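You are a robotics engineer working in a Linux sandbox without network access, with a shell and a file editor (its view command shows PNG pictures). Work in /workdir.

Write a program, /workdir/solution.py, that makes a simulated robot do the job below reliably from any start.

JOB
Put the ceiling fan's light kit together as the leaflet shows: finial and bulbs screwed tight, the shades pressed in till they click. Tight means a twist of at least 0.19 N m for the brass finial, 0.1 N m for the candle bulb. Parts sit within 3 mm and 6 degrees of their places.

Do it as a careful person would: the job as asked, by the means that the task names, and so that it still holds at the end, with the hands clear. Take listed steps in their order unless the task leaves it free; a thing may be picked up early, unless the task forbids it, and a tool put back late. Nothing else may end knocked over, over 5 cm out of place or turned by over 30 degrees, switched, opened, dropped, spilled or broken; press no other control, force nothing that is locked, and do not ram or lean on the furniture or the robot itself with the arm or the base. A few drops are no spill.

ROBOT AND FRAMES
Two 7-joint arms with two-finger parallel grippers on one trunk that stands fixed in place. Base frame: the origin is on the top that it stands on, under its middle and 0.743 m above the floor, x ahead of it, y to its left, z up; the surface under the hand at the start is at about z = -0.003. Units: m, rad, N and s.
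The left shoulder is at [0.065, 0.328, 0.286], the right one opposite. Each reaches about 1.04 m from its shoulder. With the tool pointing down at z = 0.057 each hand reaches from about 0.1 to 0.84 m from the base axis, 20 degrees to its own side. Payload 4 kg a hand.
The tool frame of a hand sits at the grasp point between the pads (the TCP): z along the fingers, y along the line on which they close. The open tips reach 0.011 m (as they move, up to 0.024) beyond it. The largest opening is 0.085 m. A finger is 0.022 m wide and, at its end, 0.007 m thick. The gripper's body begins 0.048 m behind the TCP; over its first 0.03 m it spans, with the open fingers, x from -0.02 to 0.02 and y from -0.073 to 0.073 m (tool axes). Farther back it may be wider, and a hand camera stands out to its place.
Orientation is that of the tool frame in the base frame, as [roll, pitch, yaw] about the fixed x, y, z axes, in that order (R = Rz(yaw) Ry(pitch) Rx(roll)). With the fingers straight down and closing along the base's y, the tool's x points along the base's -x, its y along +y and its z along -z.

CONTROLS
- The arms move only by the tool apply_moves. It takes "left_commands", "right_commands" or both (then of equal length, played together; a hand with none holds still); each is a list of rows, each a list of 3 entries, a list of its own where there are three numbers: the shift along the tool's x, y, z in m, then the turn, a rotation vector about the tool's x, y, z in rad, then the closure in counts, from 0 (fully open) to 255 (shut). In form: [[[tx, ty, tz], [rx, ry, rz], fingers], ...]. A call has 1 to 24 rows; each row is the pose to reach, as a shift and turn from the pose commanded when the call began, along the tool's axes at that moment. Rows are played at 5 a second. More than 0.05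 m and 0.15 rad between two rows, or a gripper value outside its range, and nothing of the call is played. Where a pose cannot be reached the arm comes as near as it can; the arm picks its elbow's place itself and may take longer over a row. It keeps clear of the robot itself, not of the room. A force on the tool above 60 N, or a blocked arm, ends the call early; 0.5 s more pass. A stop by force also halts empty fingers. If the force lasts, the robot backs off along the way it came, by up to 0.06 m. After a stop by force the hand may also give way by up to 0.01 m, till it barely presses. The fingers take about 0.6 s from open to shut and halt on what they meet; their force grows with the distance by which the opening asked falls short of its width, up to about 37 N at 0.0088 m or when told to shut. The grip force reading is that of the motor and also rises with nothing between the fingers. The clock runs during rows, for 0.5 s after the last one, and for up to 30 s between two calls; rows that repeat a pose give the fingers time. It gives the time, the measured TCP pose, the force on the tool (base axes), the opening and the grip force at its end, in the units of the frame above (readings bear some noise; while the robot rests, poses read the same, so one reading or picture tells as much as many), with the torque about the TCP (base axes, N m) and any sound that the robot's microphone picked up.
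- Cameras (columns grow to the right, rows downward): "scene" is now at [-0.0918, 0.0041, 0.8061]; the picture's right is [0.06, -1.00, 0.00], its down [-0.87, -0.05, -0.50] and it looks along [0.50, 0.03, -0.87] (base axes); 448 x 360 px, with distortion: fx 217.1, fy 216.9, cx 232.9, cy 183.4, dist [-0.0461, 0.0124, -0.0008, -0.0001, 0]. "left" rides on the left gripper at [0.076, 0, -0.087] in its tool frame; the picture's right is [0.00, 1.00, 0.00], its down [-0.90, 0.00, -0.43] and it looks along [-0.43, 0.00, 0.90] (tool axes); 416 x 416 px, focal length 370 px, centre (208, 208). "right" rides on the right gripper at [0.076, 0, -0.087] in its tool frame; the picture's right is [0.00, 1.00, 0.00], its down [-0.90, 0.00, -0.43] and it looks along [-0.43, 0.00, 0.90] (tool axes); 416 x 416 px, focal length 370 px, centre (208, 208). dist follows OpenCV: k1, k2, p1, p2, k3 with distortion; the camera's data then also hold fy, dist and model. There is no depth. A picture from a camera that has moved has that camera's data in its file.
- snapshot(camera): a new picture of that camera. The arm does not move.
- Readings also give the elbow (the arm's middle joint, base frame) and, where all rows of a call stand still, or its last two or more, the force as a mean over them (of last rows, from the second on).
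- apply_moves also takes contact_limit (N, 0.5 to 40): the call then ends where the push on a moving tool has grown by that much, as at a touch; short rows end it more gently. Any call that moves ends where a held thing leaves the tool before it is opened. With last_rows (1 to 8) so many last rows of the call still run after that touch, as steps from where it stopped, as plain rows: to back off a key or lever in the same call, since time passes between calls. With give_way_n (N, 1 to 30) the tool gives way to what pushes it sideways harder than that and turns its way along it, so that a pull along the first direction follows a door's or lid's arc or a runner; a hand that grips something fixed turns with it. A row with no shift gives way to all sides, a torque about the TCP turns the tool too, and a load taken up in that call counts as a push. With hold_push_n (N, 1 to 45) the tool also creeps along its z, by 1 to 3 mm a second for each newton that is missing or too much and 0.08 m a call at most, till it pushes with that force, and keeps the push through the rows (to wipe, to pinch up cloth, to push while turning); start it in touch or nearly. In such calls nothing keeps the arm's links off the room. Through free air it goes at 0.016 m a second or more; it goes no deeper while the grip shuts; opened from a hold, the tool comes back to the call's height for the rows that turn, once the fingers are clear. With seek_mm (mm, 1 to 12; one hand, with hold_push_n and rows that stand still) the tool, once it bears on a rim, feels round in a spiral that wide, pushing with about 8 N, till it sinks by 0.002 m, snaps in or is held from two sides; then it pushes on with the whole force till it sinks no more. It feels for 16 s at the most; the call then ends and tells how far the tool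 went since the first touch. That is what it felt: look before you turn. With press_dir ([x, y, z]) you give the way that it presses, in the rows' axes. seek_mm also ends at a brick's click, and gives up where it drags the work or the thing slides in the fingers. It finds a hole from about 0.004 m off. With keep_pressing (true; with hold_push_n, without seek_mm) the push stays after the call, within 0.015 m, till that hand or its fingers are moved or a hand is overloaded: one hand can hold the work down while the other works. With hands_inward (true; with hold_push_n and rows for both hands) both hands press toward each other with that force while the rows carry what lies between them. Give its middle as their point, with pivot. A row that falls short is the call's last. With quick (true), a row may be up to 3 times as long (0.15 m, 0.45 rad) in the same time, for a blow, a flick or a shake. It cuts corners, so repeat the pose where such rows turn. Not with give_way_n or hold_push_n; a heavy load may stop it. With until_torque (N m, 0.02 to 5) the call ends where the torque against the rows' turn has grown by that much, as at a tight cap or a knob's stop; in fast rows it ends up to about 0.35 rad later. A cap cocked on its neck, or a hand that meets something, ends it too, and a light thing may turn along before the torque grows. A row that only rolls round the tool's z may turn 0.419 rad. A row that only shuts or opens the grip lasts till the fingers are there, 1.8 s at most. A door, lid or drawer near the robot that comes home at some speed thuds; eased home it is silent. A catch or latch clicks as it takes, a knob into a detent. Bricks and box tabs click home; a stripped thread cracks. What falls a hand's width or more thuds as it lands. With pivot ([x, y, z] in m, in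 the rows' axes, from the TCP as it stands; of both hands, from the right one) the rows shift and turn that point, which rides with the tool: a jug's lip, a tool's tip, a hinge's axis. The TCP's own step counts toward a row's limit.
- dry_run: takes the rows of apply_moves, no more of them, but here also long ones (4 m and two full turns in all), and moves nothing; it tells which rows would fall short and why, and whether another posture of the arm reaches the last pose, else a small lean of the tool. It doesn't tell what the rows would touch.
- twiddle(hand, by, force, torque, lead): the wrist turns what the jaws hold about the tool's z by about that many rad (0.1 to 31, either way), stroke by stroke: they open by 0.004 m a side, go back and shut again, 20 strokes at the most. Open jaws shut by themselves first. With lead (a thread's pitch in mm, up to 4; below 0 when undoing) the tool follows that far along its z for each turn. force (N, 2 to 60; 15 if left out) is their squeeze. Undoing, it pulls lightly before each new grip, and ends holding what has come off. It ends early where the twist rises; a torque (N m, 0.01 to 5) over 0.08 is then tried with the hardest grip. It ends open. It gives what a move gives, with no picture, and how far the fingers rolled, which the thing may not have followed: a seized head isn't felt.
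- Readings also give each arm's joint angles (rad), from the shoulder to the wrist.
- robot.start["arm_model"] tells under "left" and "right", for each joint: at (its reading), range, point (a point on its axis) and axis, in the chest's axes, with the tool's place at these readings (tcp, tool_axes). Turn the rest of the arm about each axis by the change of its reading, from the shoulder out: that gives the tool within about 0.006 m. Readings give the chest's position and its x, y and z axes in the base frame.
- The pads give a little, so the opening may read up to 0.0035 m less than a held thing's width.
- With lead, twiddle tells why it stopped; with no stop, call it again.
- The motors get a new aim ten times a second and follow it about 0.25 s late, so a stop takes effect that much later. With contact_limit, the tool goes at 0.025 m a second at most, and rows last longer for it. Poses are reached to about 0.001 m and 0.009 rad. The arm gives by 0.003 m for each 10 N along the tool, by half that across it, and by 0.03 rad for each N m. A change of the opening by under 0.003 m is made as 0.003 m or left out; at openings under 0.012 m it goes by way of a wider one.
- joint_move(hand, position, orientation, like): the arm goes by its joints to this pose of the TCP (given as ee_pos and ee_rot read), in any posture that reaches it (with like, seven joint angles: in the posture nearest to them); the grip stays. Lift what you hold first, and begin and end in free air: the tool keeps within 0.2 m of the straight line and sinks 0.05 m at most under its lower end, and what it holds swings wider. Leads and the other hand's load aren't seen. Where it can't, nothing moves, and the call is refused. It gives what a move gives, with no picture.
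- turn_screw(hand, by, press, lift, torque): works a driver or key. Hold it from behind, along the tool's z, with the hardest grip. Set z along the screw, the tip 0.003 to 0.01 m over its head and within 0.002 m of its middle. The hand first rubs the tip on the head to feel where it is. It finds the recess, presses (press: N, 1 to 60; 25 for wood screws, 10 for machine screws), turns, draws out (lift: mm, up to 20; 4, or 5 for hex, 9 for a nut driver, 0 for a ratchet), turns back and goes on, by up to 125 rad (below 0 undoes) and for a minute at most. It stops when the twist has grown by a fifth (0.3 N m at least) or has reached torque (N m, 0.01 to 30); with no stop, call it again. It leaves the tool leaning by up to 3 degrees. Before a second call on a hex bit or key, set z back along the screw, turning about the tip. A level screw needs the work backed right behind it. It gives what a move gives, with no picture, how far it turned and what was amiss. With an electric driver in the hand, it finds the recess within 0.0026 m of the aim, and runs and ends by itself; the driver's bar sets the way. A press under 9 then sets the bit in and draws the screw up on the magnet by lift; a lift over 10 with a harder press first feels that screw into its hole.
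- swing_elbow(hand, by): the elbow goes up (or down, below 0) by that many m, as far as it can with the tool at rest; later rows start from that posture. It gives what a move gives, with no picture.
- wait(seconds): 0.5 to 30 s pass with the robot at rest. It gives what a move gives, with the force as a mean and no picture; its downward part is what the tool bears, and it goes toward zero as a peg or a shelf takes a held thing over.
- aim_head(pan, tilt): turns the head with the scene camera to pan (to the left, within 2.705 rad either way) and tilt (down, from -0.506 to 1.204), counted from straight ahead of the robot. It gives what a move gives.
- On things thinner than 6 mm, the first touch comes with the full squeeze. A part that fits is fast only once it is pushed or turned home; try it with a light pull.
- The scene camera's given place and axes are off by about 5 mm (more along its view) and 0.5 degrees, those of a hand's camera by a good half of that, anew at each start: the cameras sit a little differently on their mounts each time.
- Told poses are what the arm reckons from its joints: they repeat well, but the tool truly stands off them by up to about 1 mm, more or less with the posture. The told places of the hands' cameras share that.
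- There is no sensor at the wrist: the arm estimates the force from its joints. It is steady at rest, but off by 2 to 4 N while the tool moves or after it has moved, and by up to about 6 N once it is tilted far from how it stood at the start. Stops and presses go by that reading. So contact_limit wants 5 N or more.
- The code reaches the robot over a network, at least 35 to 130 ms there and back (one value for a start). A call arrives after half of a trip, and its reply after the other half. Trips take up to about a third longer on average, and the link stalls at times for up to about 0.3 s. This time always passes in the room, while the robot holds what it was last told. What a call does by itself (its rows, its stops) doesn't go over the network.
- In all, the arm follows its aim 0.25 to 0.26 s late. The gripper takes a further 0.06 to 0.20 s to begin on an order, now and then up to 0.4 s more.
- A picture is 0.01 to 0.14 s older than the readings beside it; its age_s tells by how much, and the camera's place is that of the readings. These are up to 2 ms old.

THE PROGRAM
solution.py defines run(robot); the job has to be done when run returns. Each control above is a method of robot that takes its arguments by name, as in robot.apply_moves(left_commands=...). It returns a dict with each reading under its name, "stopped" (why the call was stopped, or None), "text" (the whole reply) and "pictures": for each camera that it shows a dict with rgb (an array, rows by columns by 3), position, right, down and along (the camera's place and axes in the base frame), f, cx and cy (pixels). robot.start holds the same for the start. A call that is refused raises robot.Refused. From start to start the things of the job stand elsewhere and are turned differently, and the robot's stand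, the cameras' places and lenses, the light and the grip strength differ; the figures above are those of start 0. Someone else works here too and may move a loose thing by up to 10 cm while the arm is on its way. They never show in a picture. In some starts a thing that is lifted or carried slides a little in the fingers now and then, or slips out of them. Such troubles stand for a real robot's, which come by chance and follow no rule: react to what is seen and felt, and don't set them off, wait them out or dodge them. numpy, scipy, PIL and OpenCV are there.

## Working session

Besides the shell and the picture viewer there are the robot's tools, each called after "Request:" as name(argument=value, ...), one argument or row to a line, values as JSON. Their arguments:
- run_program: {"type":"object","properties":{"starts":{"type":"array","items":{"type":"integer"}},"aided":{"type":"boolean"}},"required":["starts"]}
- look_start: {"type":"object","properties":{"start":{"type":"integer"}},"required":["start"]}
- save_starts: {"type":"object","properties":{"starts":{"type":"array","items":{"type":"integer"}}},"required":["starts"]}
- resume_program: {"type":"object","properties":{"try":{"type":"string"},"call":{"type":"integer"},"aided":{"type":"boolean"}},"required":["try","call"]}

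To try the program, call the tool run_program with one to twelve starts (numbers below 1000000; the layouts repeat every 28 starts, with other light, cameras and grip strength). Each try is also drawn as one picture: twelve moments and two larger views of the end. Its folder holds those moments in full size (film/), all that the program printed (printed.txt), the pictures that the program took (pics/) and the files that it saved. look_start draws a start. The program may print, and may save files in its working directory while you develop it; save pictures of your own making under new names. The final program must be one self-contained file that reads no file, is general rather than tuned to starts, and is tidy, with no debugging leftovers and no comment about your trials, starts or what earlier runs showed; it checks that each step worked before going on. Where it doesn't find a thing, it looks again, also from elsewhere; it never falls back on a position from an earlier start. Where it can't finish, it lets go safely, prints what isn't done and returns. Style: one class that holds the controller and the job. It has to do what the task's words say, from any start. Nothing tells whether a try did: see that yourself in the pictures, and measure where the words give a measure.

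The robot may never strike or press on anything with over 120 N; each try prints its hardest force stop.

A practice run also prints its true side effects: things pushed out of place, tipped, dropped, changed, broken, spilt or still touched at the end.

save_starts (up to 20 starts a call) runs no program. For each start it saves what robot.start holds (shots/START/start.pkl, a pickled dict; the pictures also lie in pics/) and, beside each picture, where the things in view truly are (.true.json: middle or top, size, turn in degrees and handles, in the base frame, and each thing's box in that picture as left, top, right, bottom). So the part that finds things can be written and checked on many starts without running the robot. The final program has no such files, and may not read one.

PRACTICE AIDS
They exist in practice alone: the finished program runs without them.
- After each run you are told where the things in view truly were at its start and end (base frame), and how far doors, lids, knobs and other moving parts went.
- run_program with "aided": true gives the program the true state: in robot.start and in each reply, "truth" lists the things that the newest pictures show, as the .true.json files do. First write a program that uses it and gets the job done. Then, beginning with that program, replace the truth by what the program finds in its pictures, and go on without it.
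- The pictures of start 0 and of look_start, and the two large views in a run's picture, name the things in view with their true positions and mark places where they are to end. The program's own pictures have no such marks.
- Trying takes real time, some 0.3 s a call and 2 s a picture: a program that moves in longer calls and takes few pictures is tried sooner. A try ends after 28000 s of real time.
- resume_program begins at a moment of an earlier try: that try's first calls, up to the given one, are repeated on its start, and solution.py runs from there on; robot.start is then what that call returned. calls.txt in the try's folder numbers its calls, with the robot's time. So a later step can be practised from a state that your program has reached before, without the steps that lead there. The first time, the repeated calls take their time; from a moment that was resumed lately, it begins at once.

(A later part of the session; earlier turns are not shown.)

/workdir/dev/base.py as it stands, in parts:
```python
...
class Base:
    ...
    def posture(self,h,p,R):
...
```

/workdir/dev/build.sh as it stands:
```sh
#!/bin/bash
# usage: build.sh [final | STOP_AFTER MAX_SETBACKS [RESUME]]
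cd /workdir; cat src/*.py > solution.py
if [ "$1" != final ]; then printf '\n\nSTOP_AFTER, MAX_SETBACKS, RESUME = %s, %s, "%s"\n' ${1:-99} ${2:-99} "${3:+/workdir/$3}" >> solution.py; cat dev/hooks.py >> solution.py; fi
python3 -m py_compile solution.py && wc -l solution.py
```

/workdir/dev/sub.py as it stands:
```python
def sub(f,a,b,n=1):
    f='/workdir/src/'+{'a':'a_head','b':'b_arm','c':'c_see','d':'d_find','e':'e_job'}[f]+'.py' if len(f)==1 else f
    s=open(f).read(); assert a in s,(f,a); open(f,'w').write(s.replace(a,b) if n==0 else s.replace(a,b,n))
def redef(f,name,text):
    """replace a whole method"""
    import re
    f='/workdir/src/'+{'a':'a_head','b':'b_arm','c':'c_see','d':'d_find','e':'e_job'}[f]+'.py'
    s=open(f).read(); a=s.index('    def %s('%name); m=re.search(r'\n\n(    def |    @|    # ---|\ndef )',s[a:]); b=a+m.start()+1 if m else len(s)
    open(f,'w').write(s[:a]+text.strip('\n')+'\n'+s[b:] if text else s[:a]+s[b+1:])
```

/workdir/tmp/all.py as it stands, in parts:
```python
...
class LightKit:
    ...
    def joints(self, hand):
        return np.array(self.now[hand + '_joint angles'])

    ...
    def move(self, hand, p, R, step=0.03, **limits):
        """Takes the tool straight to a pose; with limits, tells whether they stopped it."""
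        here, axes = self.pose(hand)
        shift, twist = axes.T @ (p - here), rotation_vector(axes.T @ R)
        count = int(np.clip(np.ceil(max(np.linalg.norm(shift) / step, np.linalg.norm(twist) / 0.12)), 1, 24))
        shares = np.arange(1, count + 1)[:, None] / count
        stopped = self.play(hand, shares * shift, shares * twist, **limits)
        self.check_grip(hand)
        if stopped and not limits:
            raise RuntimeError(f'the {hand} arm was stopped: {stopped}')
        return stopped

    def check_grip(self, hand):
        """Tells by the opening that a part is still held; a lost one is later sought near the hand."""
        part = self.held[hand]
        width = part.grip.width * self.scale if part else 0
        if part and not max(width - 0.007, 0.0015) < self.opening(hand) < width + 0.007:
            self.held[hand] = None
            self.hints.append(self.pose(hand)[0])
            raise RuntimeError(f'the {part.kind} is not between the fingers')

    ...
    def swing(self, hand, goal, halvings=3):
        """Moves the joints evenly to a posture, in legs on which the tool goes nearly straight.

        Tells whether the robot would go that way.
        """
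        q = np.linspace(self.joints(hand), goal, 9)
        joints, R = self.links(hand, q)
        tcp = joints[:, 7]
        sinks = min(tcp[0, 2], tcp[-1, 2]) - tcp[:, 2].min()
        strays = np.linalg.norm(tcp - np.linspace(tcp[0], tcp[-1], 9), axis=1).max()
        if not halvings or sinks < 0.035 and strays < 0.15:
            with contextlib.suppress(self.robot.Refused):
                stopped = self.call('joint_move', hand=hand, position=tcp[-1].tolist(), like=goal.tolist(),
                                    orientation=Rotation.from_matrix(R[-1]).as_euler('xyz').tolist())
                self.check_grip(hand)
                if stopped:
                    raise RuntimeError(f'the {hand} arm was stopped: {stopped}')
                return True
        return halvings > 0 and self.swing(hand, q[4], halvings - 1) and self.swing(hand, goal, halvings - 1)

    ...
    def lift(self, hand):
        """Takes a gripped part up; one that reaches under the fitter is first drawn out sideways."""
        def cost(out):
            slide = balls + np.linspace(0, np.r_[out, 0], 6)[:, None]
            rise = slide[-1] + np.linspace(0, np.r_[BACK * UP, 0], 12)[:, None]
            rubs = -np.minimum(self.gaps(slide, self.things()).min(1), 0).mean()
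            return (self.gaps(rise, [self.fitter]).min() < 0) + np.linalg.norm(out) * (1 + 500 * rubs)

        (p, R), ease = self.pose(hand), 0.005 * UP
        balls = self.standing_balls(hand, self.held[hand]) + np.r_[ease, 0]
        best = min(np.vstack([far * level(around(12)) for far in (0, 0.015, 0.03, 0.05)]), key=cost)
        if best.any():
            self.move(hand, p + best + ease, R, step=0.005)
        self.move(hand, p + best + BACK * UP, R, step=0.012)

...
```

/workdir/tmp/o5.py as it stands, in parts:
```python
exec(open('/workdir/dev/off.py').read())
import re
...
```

View /workdir/tmp/v.png

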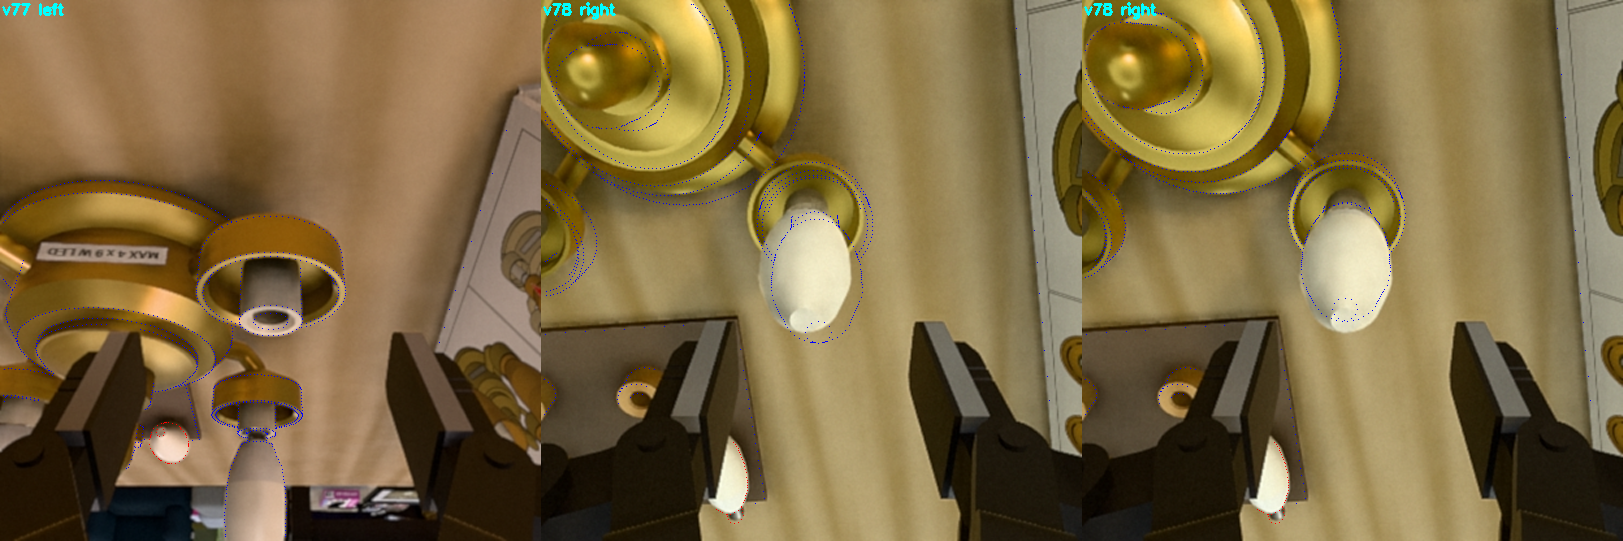

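```bash
cd /workdir && cat > tmp/ed3.py <<'EOF'
import sys; sys.path.insert(0,'/workdir/dev')
from sub import *
sub('b','''        Tells whether the robot would go that way.
''','''        Tells whether it got there: the robot may refuse a leg, or end it in another posture.
''')
sub('b','''                    raise RuntimeError(f'the {hand} arm was stopped: {stopped}')
                return True
''','''                    raise RuntimeError(f'the {hand} arm was stopped: {stopped}')
                return np.abs(self.joints(hand) - goal).max() < 0.5
''')
sub('b','max(width - 0.007, 0.0015)','max(width - 0.011, 0.0015)')
sub('e','''        if best.any():
            self.move(hand, p + best + ease, R, step=0.005)
''','''        self.move(hand, p + best + ease, R, step=0.005)
''')
EOF
python3 tmp/ed3.py && dev/build.sh 99 14 && cat src/*.py > bak/v054.py; python3 - <<'EOF'
import glob,collections
c=collections.defaultdict(list)
for d in sorted(glob.glob('/workdir/runs/04[6-9]_*')+glob.glob('/workdir/runs/05*')):
    s=int(d.split('start')[-1]); c[s%28].append(d.split('/')[-1].replace('_start',':'))
for l in range(28): print(l,c[l])
EOF
```

```text
1515 solution.py
0 []
1 ['046:29']
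2 ['046:86']
3 []
4 ['046:32']
5 ['046:61']
6 ['053:34']
7 ['046:35']
8 ['046:64']
9 ['046:65']
10 ['053:38']
11 ['052:151', '053:179']
12 ['052:68']
13 ['046:69', '047:69', '048:69']
14 ['046:42', '049:42']
15 ['046:43', '049:43']
16 ['046:44']
17 ['052:45']
18 ['049:18']
19 ['049:19']
20 ['049:20', '052:48', '053:48', '053:76']
21 ['049:21']
22 ['049:22']
23 ['049:23']
24 ['049:24']
25 ['049:25']
26 ['049:26', '050:26', '052:110', '052:138', '052:166', '052:26', '052:54', '052:82', '053:110', '053:166', '053:194', '053:222', '053:26', '053:54']
27 ['052:55']
```

Request:
run_program(
  starts=[280,281,282,283,284,285,287,288,289,293,294,295],
)

```text
start 280: the program ran to its end; ended at 1815 s after 712 calls; force stops 1, the hardest at 77 N; side effects: none; picture: runs/054_start280/film.png
truly, at the start (base frame, m): fan light fitter middle [0.435, 0.011, 0.037], turned 92.0 degrees; brass centre cover middle [0.293, 0.255, 0.013], turned 175.0 degrees; brass finial middle [0.177, 0.279, 0.013], turned 144.0 degrees; candle bulb middle [0.205, 0.163, 0.017], turned 116.0 degrees; candle bulb middle [0.201, 0.024, 0.012], turned 24.0 degrees; candle bulb middle [0.22, 0.2, 0.044], turned 175.0 degrees; candle bulb middle [0.245, 0.123, 0.018], turned -149.0 degrees; amber tulip shade middle [0.866, 0.186, 0.042], turned 103.0 degrees; amber tulip shade middle [0.721, 0.211, 0.042], turned 172.0 degrees; amber tulip shade middle [0.838, 0.039, 0.042], turned 129.0 degrees; amber tulip shade middle [0.705, 0.094, 0.042], turned 172.0 degrees; fan light leaflet middle [0.412, -0.238, 0.13], turned 175.0 degrees; bulb board middle [0.252, 0.183, 0.008], turned 175.0 degrees
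truly, at the end (base frame, m): fan light fitter middle [0.426, 0.016, 0.037], turned 85.0 degrees; brass centre cover middle [0.427, 0.015, 0.053], turned 138.0 degrees; brass finial middle [0.426, 0.016, 0.08], turned 98.0 degrees; candle bulb middle [0.483, -0.052, 0.084], turned -76.0 degrees; candle bulb middle [0.358, -0.041, 0.084], turned -75.0 degrees; candle bulb middle [0.494, 0.073, 0.084], turned -110.0 degrees; candle bulb middle [0.369, 0.084, 0.084], turned 132.0 degrees; amber tulip shade middle [0.369, 0.084, 0.076], turned -75.0 degrees; amber tulip shade middle [0.483, -0.052, 0.076], turned 127.0 degrees; amber tulip shade middle [0.358, -0.041, 0.076], turned 30.0 degrees; amber tulip shade middle [0.494, 0.073, 0.076], turned -143.0 degrees; keep carton short first flap middle [0.397, -0.547, 0.153], turned to 182.5 degrees (shut 0.0, open 190.0); keep carton long front flap middle [0.223, -0.738, 0.203], turned to 132.6 degrees (shut 0.0, open 190.0)
truly, parts that move: keep carton short first flap turns from 0 (shut) to 190 (open) degrees: 182.5 at the start, 182.5 to 182.5 on the way, 182.5 at the end; keep carton long rear flap turns from 0 (shut) to 190 (open) degrees: 176.9 at the start, 176.9 to 176.9 on the way, 176.9 at the end; keep carton long front flap turns from 0 (shut) to 190 (open) degrees: 132.6 at the start, 132.6 to 132.6 on the way, 132.6 at the end
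Setback: the bulb is not between the fingers.
Setback: there is no clear way for the right arm.
The light kit is put together.
t 1815.3 cpu 173 calls 708 pics 141 undone [] MB 267

start 281: the program ran to its end; ended at 1829 s after 730 calls; force stops 0; side effects: none; picture: runs/054_start281/film.png
truly, at the start (base frame, m): fan light fitter middle [0.464, 0.133, 0.039], turned -30.0 degrees; brass centre cover middle [0.249, 0.295, 0.013], turned -175.0 degrees; brass finial middle [0.081, 0.246, 0.008], turned 9.0 degrees; candle bulb middle [0.182, 0.277, 0.018], turned -65.0 degrees; candle bulb middle [0.273, 0.106, 0.018], turned 144.0 degrees; candle bulb middle [0.179, 0.222, 0.047], turned -175.0 degrees; candle bulb middle [0.148, 0.101, 0.018], turned 64.0 degrees; amber tulip shade middle [0.852, 0.328, 0.044], turned 145.0 degrees; amber tulip shade middle [0.684, 0.323, 0.044], turned -70.0 degrees; amber tulip shade middle [0.693, 0.048, 0.039], turned -27.0 degrees; amber tulip shade middle [0.713, 0.191, 0.044], turned 98.0 degrees; fan light leaflet middle [0.392, -0.174, 0.128], turned -170.0 degrees; bulb board middle [0.218, 0.21, 0.006], turned -175.0 degrees
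truly, at the end (base frame, m): fan light fitter middle [0.459, 0.126, 0.039], turned -34.0 degrees; brass centre cover middle [0.459, 0.125, 0.056], turned 154.0 degrees; brass finial middle [0.459, 0.126, 0.086], turned -82.0 degrees; candle bulb middle [0.363, 0.107, 0.091], turned 133.0 degrees; candle bulb middle [0.44, 0.221, 0.091], turned 26.0 degrees; candle bulb middle [0.555, 0.145, 0.091], turned -117.0 degrees; candle bulb middle [0.478, 0.03, 0.091], turned -88.0 degrees; amber tulip shade middle [0.478, 0.03, 0.082], turned -170.0 degrees; amber tulip shade middle [0.44, 0.221, 0.082], turned -142.0 degrees; amber tulip shade middle [0.555, 0.145, 0.082], turned -72.0 degrees; amber tulip shade middle [0.363, 0.107, 0.082], turned -113.0 degrees; keep carton short first flap middle [0.483, -0.48, 0.189], turned to 155.6 degrees (shut 0.0, open 190.0); keep carton long front flap middle [0.334, -0.704, 0.213], turned to 133.2 degrees (shut 0.0, open 190.0)
truly, parts that move: keep carton short first flap turns from 0 (shut) to 190 (open) degrees: 155.6 at the start, 155.6 to 155.6 on the way, 155.6 at the end; keep carton long rear flap turns from 0 (shut) to 190 (open) degrees: 177.7 at the start, 177.7 to 177.7 on the way, 177.7 at the end; keep carton long front flap turns from 0 (shut) to 190 (open) degrees: 133.2 at the start, 133.2 to 133.2 on the way, 133.2 at the end
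The light kit is put together.
t 1828.8 cpu 166 calls 729 pics 146 undone [] MB 266

start 282: the program ran to its end; ended at 1730 s after 682 calls; force stops 0; side effects: none; picture: runs/054_start282/film.png
truly, at the start (base frame, m): fan light fitter middle [0.506, 0.117, 0.041], turned -163.0 degrees; brass centre cover middle [0.297, 0.327, 0.015], turned -177.0 degrees; brass finial middle [0.16, 0.335, 0.011], turned 117.0 degrees; candle bulb middle [0.282, 0.226, 0.02], turned 114.0 degrees; candle bulb middle [0.312, 0.121, 0.02], turned 9.0 degrees; candle bulb middle [0.217, 0.331, 0.02], turned 142.0 degrees; candle bulb middle [0.196, 0.156, 0.02], turned 158.0 degrees; amber tulip shade middle [0.852, 0.353, 0.047], turned 173.0 degrees; amber tulip shade middle [0.718, 0.301, 0.047], turned -175.0 degrees; amber tulip shade middle [0.86, 0.181, 0.047], turned -175.0 degrees; amber tulip shade middle [0.739, 0.125, 0.047], turned -174.0 degrees; fan light leaflet middle [0.62, -0.144, 0.131], turned -179.0 degrees; bulb board middle [0.265, 0.243, 0.009], turned -177.0 degrees
truly, at the end (base frame, m): fan light fitter middle [0.5, 0.116, 0.041], turned -169.0 degrees; brass centre cover middle [0.5, 0.116, 0.058], turned 148.0 degrees; brass finial middle [0.5, 0.116, 0.088], turned 175.0 degrees; candle bulb middle [0.446, 0.036, 0.093], turned 68.0 degrees; candle bulb middle [0.58, 0.062, 0.093], turned 66.0 degrees; candle bulb middle [0.42, 0.169, 0.093], turned -108.0 degrees; candle bulb middle [0.554, 0.196, 0.093], turned 128.0 degrees; amber tulip shade middle [0.42, 0.169, 0.084], turned 7.0 degrees; amber tulip shade middle [0.58, 0.062, 0.084], turned 139.0 degrees; amber tulip shade middle [0.446, 0.036,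 0.084], turned -89.0 degrees; amber tulip shade middle [0.554, 0.196, 0.084], turned 126.0 degrees; keep carton long front flap middle [0.325, -0.679, 0.197], turned to 143.6 degrees (shut 0.0, open 190.0); keep carton short first flap middle [0.485, -0.467, 0.152], turned to 185.8 degrees (shut 0.0, open 190.0)
truly, parts that move: keep carton short first flap turns from 0 (shut) to 190 (open) degrees: 185.8 at the start, 185.8 to 185.8 on the way, 185.8 at the end; keep carton long front flap turns from 0 (shut) to 190 (open) degrees: 143.6 at the start, 143.6 to 143.6 on the way, 143.6 at the end
The light kit is put together.
t 1729.7 cpu 149 calls 679 pics 131 undone [] MB 250

start 283: the program ran to its end; ended at 1758 s after 715 calls; force stops 0; side effects: none; picture: runs/054_start283/film.png
truly, at the start (base frame, m): fan light fitter middle [0.467, 0.048, 0.039], turned -155.0 degrees; brass centre cover middle [0.282, 0.291, 0.015], turned 180.0 degrees; brass finial middle [0.199, 0.291, 0.021], turned 180.0 degrees; candle bulb middle [0.281, 0.226, 0.047], turned 180.0 degrees; candle bulb middle [0.151, 0.089, 0.015], turned 125.0 degrees; candle bulb middle [0.114, 0.22, 0.014], turned 138.0 degrees; candle bulb middle [0.223, 0.103, 0.019], turned -106.0 degrees; amber tulip shade middle [0.894, 0.22, 0.045], turned -124.0 degrees; amber tulip shade middle [0.753, 0.205, 0.045], turned 103.0 degrees; amber tulip shade middle [0.814, 0.054, 0.045], turned 166.0 degrees; amber tulip shade middle [0.69, 0.069, 0.045], turned -141.0 degrees; fan light leaflet middle [0.542, -0.239, 0.131], turned 162.0 degrees; bulb board middle [0.246, 0.212, 0.009], turned 180.0 degrees
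truly, at the end (base frame, m): fan light fitter middle [0.462, 0.055, 0.039], turned -160.0 degrees; brass centre cover middle [0.462, 0.056, 0.056], turned 145.0 degrees; brass finial middle [0.462, 0.055, 0.084], turned 29.0 degrees; candle bulb middle [0.5, 0.139, 0.089], turned 176.0 degrees; candle bulb middle [0.377, 0.094, 0.089], turned -50.0 degrees; candle bulb middle [0.546, 0.016, 0.089], turned 84.0 degrees; candle bulb middle [0.423, -0.029, 0.089], turned -23.0 degrees; amber tulip shade middle [0.423, -0.029, 0.081], turned -80.0 degrees; amber tulip shade middle [0.546, 0.016, 0.081], turned 29.0 degrees; amber tulip shade middle [0.377, 0.094, 0.081], turned 17.0 degrees; amber tulip shade middle [0.5, 0.139, 0.081], turned 129.0 degrees; keep carton short first flap middle [0.372, -0.517, 0.185], turned to 166.2 degrees (shut 0.0, open 190.0); keep carton long front flap middle [0.16, -0.715, 0.191], turned to 165.7 degrees (shut 0.0, open 190.0); keep carton long rear flap middle [0.535, -0.759, 0.168], turned to 186.4 degrees (shut 0.0, open 190.0)
truly, parts that move: keep carton short first flap turns from 0 (shut) to 190 (open) degrees: 166.2 at the start, 166.2 to 166.2 on the way, 166.2 at the end; keep carton long front flap turns from 0 (shut) to 190 (open) degrees: 165.7 at the start, 165.7 to 165.7 on the way, 165.7 at the end; keep carton long rear flap turns from 0 (shut) to 190 (open) degrees: 186.4 at the start, 186.4 to 186.4 on the way, 186.4 at the end
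Setback: there is no clear way for the right arm.
The light kit is put together.
t 1757.6 cpu 166 calls 713 pics 142 undone [] MB 267

start 284: the program ran to its end; ended at 1744 s after 695 calls; force stops 0; side effects: none; picture: runs/054_start284/film.png
truly, at the start (base frame, m): fan light fitter middle [0.424, 0.008, 0.038], turned -177.0 degrees; brass centre cover middle [0.277, 0.243, 0.014], turned 176.0 degrees; brass finial middle [0.171, 0.236, 0.016], turned -6.0 degrees; candle bulb middle [0.216, 0.151, 0.019], turned 15.0 degrees; candle bulb middle [0.235, 0.094, 0.019], turned 89.0 degrees; candle bulb middle [0.105, 0.199, 0.013], turned -36.0 degrees; candle bulb middle [0.161, 0.07, 0.019], turned 87.0 degrees; amber tulip shade middle [0.874, 0.202, 0.044], turned -126.0 degrees; amber tulip shade middle [0.71, 0.208, 0.044], turned 131.0 degrees; amber tulip shade middle [0.807, 0.055, 0.044], turned 173.0 degrees; amber tulip shade middle [0.697, -0.077, 0.038], turned -68.0 degrees; fan light leaflet middle [0.372, -0.243, 0.131], turned 171.0 degrees; bulb board middle [0.237, 0.17, 0.009], turned 176.0 degrees; shade board middle [0.752, 0.124, 0.001], turned 173.0 degrees
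truly, at the end (base frame, m): fan light fitter middle [0.426, 0.013, 0.038], turned 177.0 degrees; brass centre cover middle [0.427, 0.014, 0.054], turned 155.0 degrees; brass finial middle [0.426, 0.013, 0.081], turned -47.0 degrees; candle bulb middle [0.367, 0.08, 0.086], turned -124.0 degrees; candle bulb middle [0.486, -0.053, 0.086], turned -5.0 degrees; candle bulb middle [0.36, -0.047, 0.086], turned 76.0 degrees; candle bulb middle [0.493, 0.073, 0.086], turned -149.0 degrees; amber tulip shade middle [0.36, -0.047, 0.078], turned 86.0 degrees; amber tulip shade middle [0.486, -0.053, 0.078], turned 117.0 degrees; amber tulip shade middle [0.367, 0.08, 0.078], turned 26.0 degrees; amber tulip shade middle [0.493, 0.073, 0.078], turned 24.0 degrees; keep carton short first flap middle [0.36, -0.557, 0.172], turned to 160.5 degrees (shut 0.0, open 190.0); keep carton long front flap middle [0.174, -0.734, 0.186], turned to 150.1 degrees (shut 0.0, open 190.0); keep carton long rear flap middle [0.499, -0.772, 0.186], turned to 150.1 degrees (shut 0.0, open 190.0)
truly, parts that move: keep carton short first flap turns from 0 (shut) to 190 (open) degrees: 160.5 at the start, 160.5 to 160.5 on the way, 160.5 at the end; keep carton long front flap turns from 0 (shut) to 190 (open) degrees: 150.1 at the start, 150.1 to 150.1 on the way, 150.1 at the end; keep carton long rear flap turns from 0 (shut) to 190 (open) degrees: 150.1 at the start, 150.1 to 150.1 on the way, 150.1 at the end
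Setback: there is no clear way for the left arm.
The light kit is put together.
t 1744.5 cpu 161 calls 693 pics 141 undone [] MB 266

start 285: the program ran to its end; ended at 1683 s after 694 calls; force stops 0; side effects: none; picture: runs/054_start285/film.png
truly, at the start (base frame, m): fan light fitter middle [0.465, 0.08, 0.041], turned -176.0 degrees; brass centre cover middle [0.304, 0.282, 0.016], turned 174.0 degrees; brass finial middle [0.192, 0.302, 0.018], turned -85.0 degrees; candle bulb middle [0.301, 0.179, 0.021], turned 55.0 degrees; candle bulb middle [0.265, 0.097, 0.021], turned -136.0 degrees; candle bulb middle [0.165, 0.192, 0.017], turned -149.0 degrees; candle bulb middle [0.172, 0.099, 0.021], turned 75.0 degrees; amber tulip shade middle [0.879, 0.247, 0.047], turned 60.0 degrees; amber tulip shade middle [0.728, 0.241, 0.047], turned -48.0 degrees; amber tulip shade middle [0.847, 0.067, 0.047], turned -59.0 degrees; amber tulip shade middle [0.712, 0.102, 0.047], turned 174.0 degrees; fan light leaflet middle [0.407, -0.225, 0.132], turned -178.0 degrees; bulb board middle [0.26, 0.206, 0.01], turned 174.0 degrees
truly, at the end (base frame, m): fan light fitter middle [0.46, 0.089, 0.041], turned -179.0 degrees; brass centre cover middle [0.462, 0.089, 0.058], turned 144.0 degrees; brass finial middle [0.46, 0.089, 0.087], turned -151.0 degrees; candle bulb middle [0.393, 0.155, 0.092], turned 142.0 degrees; candle bulb middle [0.528, 0.023, 0.092], turned 167.0 degrees; candle bulb middle [0.395, 0.022, 0.092], turned 96.0 degrees; candle bulb middle [0.526, 0.156, 0.092], turned -72.0 degrees; amber tulip shade middle [0.393, 0.155, 0.084], turned -106.0 degrees; amber tulip shade middle [0.528, 0.023, 0.084], turned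 -106.0 degrees; amber tulip shade middle [0.395, 0.022, 0.084], turned 165.0 degrees; amber tulip shade middle [0.526, 0.156, 0.084], turned -95.0 degrees; keep carton short first flap middle [0.398, -0.546, 0.205], turned to 128.8 degrees (shut 0.0, open 190.0); keep carton long front flap middle [0.208, -0.713, 0.181], turned to 162.5 degrees (shut 0.0, open 190.0); keep carton long rear flap middle [0.548, -0.746, 0.193], turned to 150.1 degrees (shut 0.0, open 190.0)
truly, parts that move: keep carton short first flap turns from 0 (shut) to 190 (open) degrees: 128.8 at the start, 128.8 to 128.8 on the way, 128.8 at the end; keep carton long front flap turns from 0 (shut) to 190 (open) degrees: 162.5 at the start, 162.5 to 162.5 on the way, 162.5 at the end; keep carton long rear flap turns from 0 (shut) to 190 (open) degrees: 150.1 at the start, 150.1 to 150.1 on the way, 150.1 at the end
The light kit is put together.
t 1682.5 cpu 141 calls 693 pics 134 undone [] MB 250

start 287: the program ran to its end; ended at 1675 s after 690 calls; force stops 0; side effects: none; picture: runs/054_start287/film.png
truly, at the start (base frame, m): fan light fitter middle [0.528, 0.113, 0.034], turned -94.0 degrees; brass centre cover middle [0.305, 0.333, 0.008], turned 178.0 degrees; brass finial middle [0.188, 0.317, 0.01], turned -40.0 degrees; candle bulb middle [0.276, 0.242, 0.013], turned 129.0 degrees; candle bulb middle [0.316, 0.152, 0.013], turned 56.0 degrees; candle bulb middle [0.199, 0.258, 0.013], turned 52.0 degrees; candle bulb middle [0.232, 0.16, 0.013], turned 118.0 degrees; amber tulip shade middle [0.895, 0.397, 0.039], turned -99.0 degrees; amber tulip shade middle [0.762, 0.348, 0.039], turned 66.0 degrees; amber tulip shade middle [0.855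, 0.213, 0.039], turned -177.0 degrees; amber tulip shade middle [0.735, 0.186, 0.039], turned 10.0 degrees; fan light leaflet middle [0.555, -0.147, 0.124], turned -171.0 degrees; bulb board middle [0.265, 0.253, 0.002], turned 178.0 degrees
truly, at the end (base frame, m): fan light fitter middle [0.523, 0.113, 0.034], turned -100.0 degrees; brass centre cover middle [0.523, 0.112, 0.051], turned 142.0 degrees; brass finial middle [0.523, 0.113, 0.08], turned -35.0 degrees; candle bulb middle [0.468, 0.192, 0.086], turned -71.0 degrees; candle bulb middle [0.602, 0.167, 0.086], turned 155.0 degrees; candle bulb middle [0.444, 0.058, 0.086], turned -110.0 degrees; candle bulb middle [0.578, 0.034, 0.086], turned -81.0 degrees; amber tulip shade middle [0.444, 0.058, 0.077], turned 139.0 degrees; amber tulip shade middle [0.468, 0.192, 0.077], turned -44.0 degrees; amber tulip shade middle [0.578, 0.034, 0.077], turned 90.0 degrees; amber tulip shade middle [0.602, 0.167, 0.077], turned -37.0 degrees; keep carton long front flap middle [0.357, -0.671, 0.15], turned to 179.2 degrees (shut 0.0, open 190.0); keep carton short first flap middle [0.516, -0.463, 0.144], turned to 180.5 degrees (shut 0.0, open 190.0)
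truly, parts that move: keep carton short first flap turns from 0 (shut) to 190 (open) degrees: 180.5 at the start, 180.5 to 180.5 on the way, 180.5 at the end; keep carton long front flap turns from 0 (shut) to 190 (open) degrees: 179.2 at the start, 179.2 to 179.2 on the way, 179.2 at the end
Setback: the finial is not between the fingers.
The light kit is put together.
t 1674.6 cpu 155 calls 687 pics 139 undone [] MB 265

start 288: the program ran to its end; ended at 1893 s after 755 calls; force stops 0; side effects: none; picture: runs/054_start288/film.png
truly, at the start (base frame, m): fan light fitter middle [0.484, 0.023, 0.039], turned -106.0 degrees; brass centre cover middle [0.289, 0.262, 0.013], turned 175.0 degrees; brass finial middle [0.205, 0.269, 0.02], turned 175.0 degrees; candle bulb middle [0.284, 0.197, 0.047], turned 175.0 degrees; candle bulb middle [0.192, 0.094, 0.018], turned -51.0 degrees; candle bulb middle [0.171, 0.227, 0.018], turned 89.0 degrees; candle bulb middle [0.267, 0.062, 0.018], turned 5.0 degrees; amber tulip shade middle [0.87, 0.211, 0.045], turned 82.0 degrees; amber tulip shade middle [0.698, 0.229, 0.045], turned -45.0 degrees; amber tulip shade middle [0.811, 0.088, 0.045], turned -6.0 degrees; amber tulip shade middle [0.72, -0.036, 0.039], turned -97.0 degrees; fan light leaflet middle [0.548, -0.252, 0.129], turned -174.0 degrees; bulb board middle [0.246, 0.185, 0.007], turned 175.0 degrees; shade board middle [0.764, 0.141, -0.001], turned 175.0 degrees
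truly, at the end (base frame, m): fan light fitter middle [0.474, 0.022, 0.039], turned -112.0 degrees; brass centre cover middle [0.475, 0.022, 0.056], turned 139.0 degrees; brass finial middle [0.474, 0.022, 0.084], turned -177.0 degrees; candle bulb middle [0.562, 0.059, 0.089], turned 97.0 degrees; candle bulb middle [0.511, -0.065, 0.089], turned -116.0 degrees; candle bulb middle [0.438, 0.109, 0.089], turned -101.0 degrees; candle bulb middle [0.387, -0.015, 0.089], turned 117.0 degrees; amber tulip shade middle [0.387, -0.015, 0.081], turned -54.0 degrees; amber tulip shade middle [0.438, 0.109, 0.081], turned 48.0 degrees; amber tulip shade middle [0.511, -0.065, 0.081], turned 37.0 degrees; amber tulip shade middle [0.562, 0.059, 0.081], turned -154.0 degrees; keep carton short first flap middle [0.393, -0.568, 0.194], turned to 132.8 degrees (shut 0.0, open 190.0); keep carton long front flap middle [0.207, -0.735, 0.163], turned to 173.5 degrees (shut 0.0, open 190.0); keep carton long rear flap middle [0.541, -0.764, 0.185], turned to 150.1 degrees (shut 0.0, open 190.0)
truly, parts that move: keep carton short first flap turns from 0 (shut) to 190 (open) degrees: 132.8 at the start, 132.8 to 132.8 on the way, 132.8 at the end; keep carton long front flap turns from 0 (shut) to 190 (open) degrees: 173.5 at the start, 173.5 to 173.5 on the way, 173.5 at the end; keep carton long rear flap turns from 0 (shut) to 190 (open) degrees: 150.1 at the start, 150.1 to 150.1 on the way, 150.1 at the end
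The light kit is put together.
t 1893.1 cpu 187 calls 754 pics 160 undone [] MB 268

start 289: the program ran to its end; ended at 1729 s after 709 calls; force stops 0; side effects: none; picture: runs/054_start289/film.png
truly, at the start (base frame, m): fan light fitter middle [0.482, 0.105, 0.033], turned -110.0 degrees; brass centre cover middle [0.274, 0.312, 0.008], turned 180.0 degrees; brass finial middle [0.198, 0.311, 0.01], turned 35.0 degrees; candle bulb middle [0.273, 0.246, 0.041], turned 180.0 degrees; candle bulb middle [0.234, 0.113, 0.013], turned 57.0 degrees; candle bulb middle [0.129, 0.23, 0.006], turned -159.0 degrees; candle bulb middle [0.105, 0.165, 0.007], turned -177.0 degrees; amber tulip shade middle [0.883, 0.252, 0.039], turned -2.0 degrees; amber tulip shade middle [0.691, 0.283, 0.039], turned 179.0 degrees; amber tulip shade middle [0.703, 0.035, 0.033], turned -85.0 degrees; amber tulip shade middle [0.765, 0.146, 0.039], turned -176.0 degrees; fan light leaflet middle [0.464, -0.202, 0.123], turned -179.0 degrees; bulb board middle [0.237, 0.231, 0.002], turned 180.0 degrees
truly, at the end (base frame, m): fan light fitter middle [0.485, 0.108, 0.033], turned -118.0 degrees; brass centre cover middle [0.485, 0.109, 0.05], turned 142.0 degrees; brass finial middle [0.485, 0.108, 0.079], turned -88.0 degrees; candle bulb middle [0.576, 0.136, 0.084], turned -157.0 degrees; candle bulb middle [0.457, 0.199, 0.084], turned 147.0 degrees; candle bulb middle [0.394, 0.08, 0.084], turned 150.0 degrees; candle bulb middle [0.513, 0.017, 0.084], turned -63.0 degrees; amber tulip shade middle [0.394, 0.08, 0.076], turned -153.0 degrees; amber tulip shade middle [0.576, 0.136, 0.076], turned 179.0 degrees; amber tulip shade middle [0.457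, 0.199, 0.076], turned 21.0 degrees; amber tulip shade middle [0.513, 0.017, 0.076], turned -129.0 degrees; keep carton short first flap middle [0.433, -0.492, 0.209], turned to 135.6 degrees (shut 0.0, open 190.0); keep carton long front flap middle [0.239, -0.695, 0.18], turned to 170.1 degrees (shut 0.0, open 190.0); keep carton long rear flap middle [0.602, -0.701, 0.214], turned to 134.7 degrees (shut 0.0, open 190.0)
truly, parts that move: keep carton short first flap turns from 0 (shut) to 190 (open) degrees: 135.6 at the start, 135.6 to 135.6 on the way, 135.6 at the end; keep carton long front flap turns from 0 (shut) to 190 (open) degrees: 170.1 at the start, 170.1 to 170.1 on the way, 170.1 at the end; keep carton long rear flap turns from 0 (shut) to 190 (open) degrees: 134.7 at the start, 134.7 to 134.7 on the way, 134.7 at the end
The light kit is put together.
t 1728.9 cpu 150 calls 708 pics 139 undone [] MB 250

start 293: the program ran to its end; ended at 1564 s after 640 calls; force stops 0; side effects: none; picture: runs/054_start293/film.png
truly, at the start (base frame, m): fan light fitter middle [0.497, -0.001, 0.037], turned 89.0 degrees; brass centre cover middle [0.277, 0.288, 0.011], turned 176.0 degrees; brass finial middle [0.188, 0.294, 0.018], turned 176.0 degrees; candle bulb middle [0.272, 0.219, 0.046], turned 176.0 degrees; candle bulb middle [0.197, 0.113, 0.016], turned 52.0 degrees; candle bulb middle [0.213, 0.188, 0.016], turned 76.0 degrees; candle bulb middle [0.149, 0.154, 0.016], turned -75.0 degrees; amber tulip shade middle [0.85, 0.21, 0.043], turned -19.0 degrees; amber tulip shade middle [0.685, 0.233, 0.043], turned 175.0 degrees; amber tulip shade middle [0.807, 0.09, 0.043], turned 175.0 degrees; amber tulip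 shade middle [0.684, 0.12, 0.043], turned 91.0 degrees; fan light leaflet middle [0.405, -0.236, 0.125], turned 170.0 degrees; bulb board middle [0.233, 0.206, 0.005], turned 176.0 degrees
truly, at the end (base frame, m): fan light fitter middle [0.49, 0.0, 0.037], turned 81.0 degrees; brass centre cover middle [0.489, 0.0, 0.055], turned 124.0 degrees; brass finial middle [0.49, 0.0, 0.086], turned -128.0 degrees; candle bulb middle [0.571, 0.059, 0.091], turned 69.0 degrees; candle bulb middle [0.41, -0.059, 0.091], turned 164.0 degrees; candle bulb middle [0.55, -0.08, 0.091], turned 155.0 degrees; candle bulb middle [0.431, 0.08, 0.091], turned 119.0 degrees; amber tulip shade middle [0.41, -0.059, 0.082], turned -138.0 degrees; amber tulip shade middle [0.431, 0.08, 0.082], turned 116.0 degrees; amber tulip shade middle [0.55, -0.08, 0.082], turned 88.0 degrees; amber tulip shade middle [0.571, 0.059, 0.082], turned 90.0 degrees; keep carton short first flap middle [0.38, -0.544, 0.169], turned to 152.3 degrees (shut 0.0, open 190.0); keep carton long front flap middle [0.209, -0.719, 0.178], turned to 145.9 degrees (shut 0.0, open 190.0); keep carton long rear flap middle [0.523, -0.744, 0.175], turned to 150.1 degrees (shut 0.0, open 190.0)
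truly, parts that move: keep carton short first flap turns from 0 (shut) to 190 (open) degrees: 152.3 at the start, 152.3 to 152.3 on the way, 152.3 at the end; keep carton long front flap turns from 0 (shut) to 190 (open) degrees: 145.9 at the start, 145.9 to 145.9 on the way, 145.9 at the end; keep carton long rear flap turns from 0 (shut) to 190 (open) degrees: 150.1 at the start, 150.1 to 150.1 on the way, 150.1 at the end
The light kit is put together.
t 1564.3 cpu 148 calls 640 pics 128 undone [] MB 266

start 294: the program ran to its end; ended at 1750 s after 704 calls; force stops 0; side effects: none; picture: runs/054_start294/film.png
truly, at the start (base frame, m): fan light fitter middle [0.513, 0.027, 0.032], turned 93.0 degrees; brass centre cover middle [0.322, 0.279, 0.008], turned 179.0 degrees; brass finial middle [0.257, 0.28, 0.01], turned -43.0 degrees; candle bulb middle [0.321, 0.216, 0.04], turned 179.0 degrees; candle bulb middle [0.37, 0.014, 0.007], turned 99.0 degrees; candle bulb middle [0.251, 0.217, 0.04], turned 179.0 degrees; candle bulb middle [0.219, 0.092, 0.013], turned 18.0 degrees; amber tulip shade middle [0.912, 0.256, 0.039], turned 9.0 degrees; amber tulip shade middle [0.744, 0.241, 0.039], turned 175.0 degrees; amber tulip shade middle [0.855, 0.083, 0.039], turned 79.0 degrees; amber tulip shade middle [0.734, 0.108, 0.039], turned 175.0 degrees; fan light leaflet middle [0.406, -0.204, 0.124], turned 178.0 degrees; bulb board middle [0.286, 0.202, 0.002], turned 179.0 degrees
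truly, at the end (base frame, m): fan light fitter middle [0.505, 0.033, 0.032], turned 89.0 degrees; brass centre cover middle [0.505, 0.033, 0.049], turned 144.0 degrees; brass finial middle [0.505, 0.033, 0.077], turned 67.0 degrees; candle bulb middle [0.571, 0.097, 0.082], turned -16.0 degrees; candle bulb middle [0.442, 0.099, 0.082], turned -58.0 degrees; candle bulb middle [0.568, -0.033, 0.082], turned 147.0 degrees; candle bulb middle [0.439, -0.03, 0.082], turned -172.0 degrees; amber tulip shade middle [0.439, -0.03, 0.074], turned -154.0 degrees; amber tulip shade middle [0.568, -0.033, 0.074], turned 132.0 degrees; amber tulip shade middle [0.442, 0.099, 0.074], turned -12.0 degrees; amber tulip shade middle [0.571, 0.097, 0.074], turned 116.0 degrees; keep carton short first flap middle [0.44, -0.529, 0.193], turned to 138.8 degrees (shut 0.0, open 190.0); keep carton long front flap middle [0.254, -0.71, 0.188], turned to 150.2 degrees (shut 0.0, open 190.0)
truly, parts that move: keep carton short first flap turns from 0 (shut) to 190 (open) degrees: 138.8 at the start, 138.8 to 138.8 on the way, 138.8 at the end; keep carton long front flap turns from 0 (shut) to 190 (open) degrees: 150.2 at the start, 150.2 to 150.2 on the way, 150.2 at the end; keep carton long rear flap turns from 0 (shut) to 190 (open) degrees: 179.8 at the start, 179.8 to 179.8 on the way, 179.8 at the end
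The light kit is put together.
t 1750.3 cpu 187 calls 704 pics 145 undone [] MB 251

start 295: the program ran to its end; ended at 1832 s after 756 calls; force stops 0; side effects: none; picture: runs/054_start295/film.png
truly, at the start (base frame, m): fan light fitter middle [0.516, 0.069, 0.031], turned -105.0 degrees; brass centre cover middle [0.282, 0.312, 0.008], turned 174.0 degrees; brass finial middle [0.203, 0.32, 0.014], turned 174.0 degrees; candle bulb middle [0.276, 0.251, 0.039], turned 174.0 degrees; candle bulb middle [0.196, 0.022, 0.007], turned -93.0 degrees; candle bulb middle [0.185, 0.281, 0.012], turned -15.0 degrees; candle bulb middle [0.305, 0.119, 0.012], turned 49.0 degrees; amber tulip shade middle [0.958, 0.373, 0.024], turned -14.0 degrees; amber tulip shade middle [0.707, 0.288, 0.037], turned -79.0 degrees; amber tulip shade middle [0.837, 0.159, 0.037], turned 177.0 degrees; amber tulip shade middle [0.722, 0.165, 0.037], turned 177.0 degrees; fan light leaflet middle [0.428, -0.172, 0.124], turned 177.0 degrees; bulb board middle [0.241, 0.24, 0.002], turned 174.0 degrees
truly, at the end (base frame, m): fan light fitter middle [0.513, 0.064, 0.031], turned -114.0 degrees; brass centre cover middle [0.514, 0.065, 0.047], turned 137.0 degrees; brass finial middle [0.513, 0.064, 0.074], turned 40.0 degrees; candle bulb middle [0.596, 0.096, 0.079], turned -63.0 degrees; candle bulb middle [0.545, -0.019, 0.079], turned 99.0 degrees; candle bulb middle [0.43, 0.032, 0.079], turned 140.0 degrees; candle bulb middle [0.481, 0.147, 0.079], turned 164.0 degrees; amber tulip shade middle [0.43, 0.032, 0.071], turned 77.0 degrees; amber tulip shade middle [0.596, 0.096, 0.071], turned -167.0 degrees; amber tulip shade middle [0.545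, -0.019, 0.071], turned 69.0 degrees; amber tulip shade middle [0.481, 0.147, 0.071], turned 88.0 degrees; keep carton short first flap middle [0.453, -0.469, 0.164], turned to 181.5 degrees (shut 0.0, open 190.0); keep carton long front flap middle [0.267, -0.691, 0.209], turned to 143.8 degrees (shut 0.0, open 190.0)
truly, parts that move: keep carton short first flap turns from 0 (shut) to 190 (open) degrees: 181.5 at the start, 181.5 to 181.5 on the way, 181.5 at the end; keep carton long rear flap turns from 0 (shut) to 190 (open) degrees: 175.5 at the start, 175.5 to 175.5 on the way, 175.5 at the end; keep carton long front flap turns from 0 (shut) to 190 (open) degrees: 143.8 at the start, 143.8 to 143.8 on the way, 143.8 at the end
Setback: the finial is not between the fingers.
The light kit is put together.
t 1832.3 cpu 157 calls 753 pics 146 undone [] MB 265
```

```bash
cd /workdir; f=runs/054_start280/trace.txt; grep -n 'limit at\|RuntimeError' $f | cut -c1-200; n=$(grep -n 'limit at' $f | head -1 | cut -d: -f1); sed -n $((n-22)),$((n+10))p $f | sed 's/  */ /g' | cut -c1-210
```

```text
394: 759.5    81  #258 joint l [0.1166, -0.205, 0.4553]  dq 0.85 q[ 1.37 -0.07 -0.08  1.96 -0.04  0.2   0.67] stopped (left hand): the force on the tool passed its limit at 77 N (the readings are from
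395: 759.5    81  !set_in RuntimeError('the bulb is not between the fingers')
715:1250.5   120   !hold_fitter RuntimeError('there is no clear way for the right arm')
716:1250.5   120  !screw RuntimeError('there is no clear way for the right arm')
 735.2 79 #246 joint l [0.2592, 0.0609, 0.1045] dq 0.03 q[ 0.55 0.68 0.03 1.88 -0.51 1.13 -2. ] 
 735.2 79 snap left v50 [0.29 0.149 0.174] [-0.41 -0.56 -0.72]
 735.2 79 refit <bulb [0.2008 0.0242 0.0132] [ 0.41 -0.91 0.05] 0.78> [v49 v50] True
 735.2 79 refit <bulb [0.2458 0.1228 0.019 ] [-0.41 0.91 0.06] 0.83> [v49 v50] True
 735.2 79 refit <bulb [0.2008 0.0242 0.0132] [ 0.41 -0.91 0.05] 0.78> [v49 v50] True
 735.2 80 plans <bulb [0.2008 0.0242 0.0132] [ 0.41 -0.91 0.05] 0.78> 5 [plan(14.6 left direct=True z=[-0.14 0.36 -0.92] lean=65)]
 737.3 80 #248 apply l [0.2592, 0.0608, 0.1043] F[-0.5, 0.0, 1.0] M0.13 w0.0347 rows2 
 743.8 80 #249 joint l [0.2119, -0.0076, 0.0832] dq 0.04 q[ 1.13 0.72 -0.04 1.68 0.04 1.13 -0.05] 
 743.8 80 snap left v51 [ 0.253 -0.103 0.134] [-0.29 0.69 -0.67]
 743.8 80 refit <bulb [0.2008 0.0234 0.0132] [ 0.4 -0.92 0.03] 0.79> [v49 v50 v51] True
 744.8 80 #251 apply l [0.2109, -0.0037, 0.0694] F[0.5, -0.1, 2.1] M0.15 w0.0347 rows1 
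 747.4 80 #252 apply l [0.2057, 0.0135, 0.0283] F[0.4, -0.1, 1.7] M0.07 w0.0347 rows10 
 747.4 80 off [0.8 0.4 0.4]
 748.8 80 #253 apply l [0.2054, 0.013, 0.0289] F[1.2, 0.2, 2.8] M0.07 w0.0291 rows2 
 749.7 80 #254 apply l [0.2048, 0.0134, 0.033] F[0.1, 0.1, 0.8] M-0.01 w0.0291 rows1 
 749.7 80 off [-0.6 0.4 -0.9]
 751.3 80 #255 apply l [0.2057, 0.0124, 0.089] F[-0.2, 0.3, 0.3] M0.03 w0.0291 rows5 
 751.3 80 >set_in left
 751.3 81 !call Refused('it found no way there; nothing moved')
 755.3 81 #256 joint l [0.2561, -0.1485, 0.2128] dq 0.06 q[ 1.08 0.35 -0.08 1.84 -0.09 0.56 0.4 ] 
 758.1 81 #257 joint l [0.3268, -0.1855, 0.472] dq 0.35 q[ 1.07 0.01 -0.02 1.95 0.02 -0. 0.58] 
 758.1 81 !call Refused('it found no way there; nothing moved')
 759.5 81 #258 joint l [0.1166, -0.205, 0.4553] dq 0.85 q[ 1.37 -0.07 -0.08 1.96 -0.04 0.2 0.67] stopped (left hand): the force on the tool passed its limit at 77 N (the readings are from after the stop); th 
 759.5 81 !set_in RuntimeError('the bulb is not between the fingers')
 759.5 81 >take_stock
 759.5 81 >withdraw
 762.9 81 #259 joint l [0.4643, 0.1264, 0.4261] dq 0.09 q[ 0.5 -0.09 0.04 1.74 -0.01 0.89 0.66] thud
 766.1 81 #260 joint l [0.3265, 0.4919, 0.4511] dq 0.07 q[-0.48 -0.1 0.06 1.5 0.01 1.6 0.66] 
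 769.1 81 #261 joint l [0.5026, 0.0943, 0.3767] dq 0.03 q[ 0.1 0.44 -0.03 1.25 -0.6 1.54 1.32] 
 770.7 81 #262 apply l [0.5027, 0.0946, 0.3768] F[0.1, 0.6, 0.7] M0.02 w0.0851 rows2 
 770.7 81 snap left v52 [0.531 0.081 0.489] [-0.22 -0.16 -0.96]
 774.8 81 #264 joint l [0.2591, -0.1143, 0.3185] dq 0.02 q[ 1.33 0.51 -0.02 1.19 0.31 1.57 1.15] 
 774.8 81 snap left v53 [ 0.177 -0.174 0.377] [ 0.56 0.41 -0.72]
```

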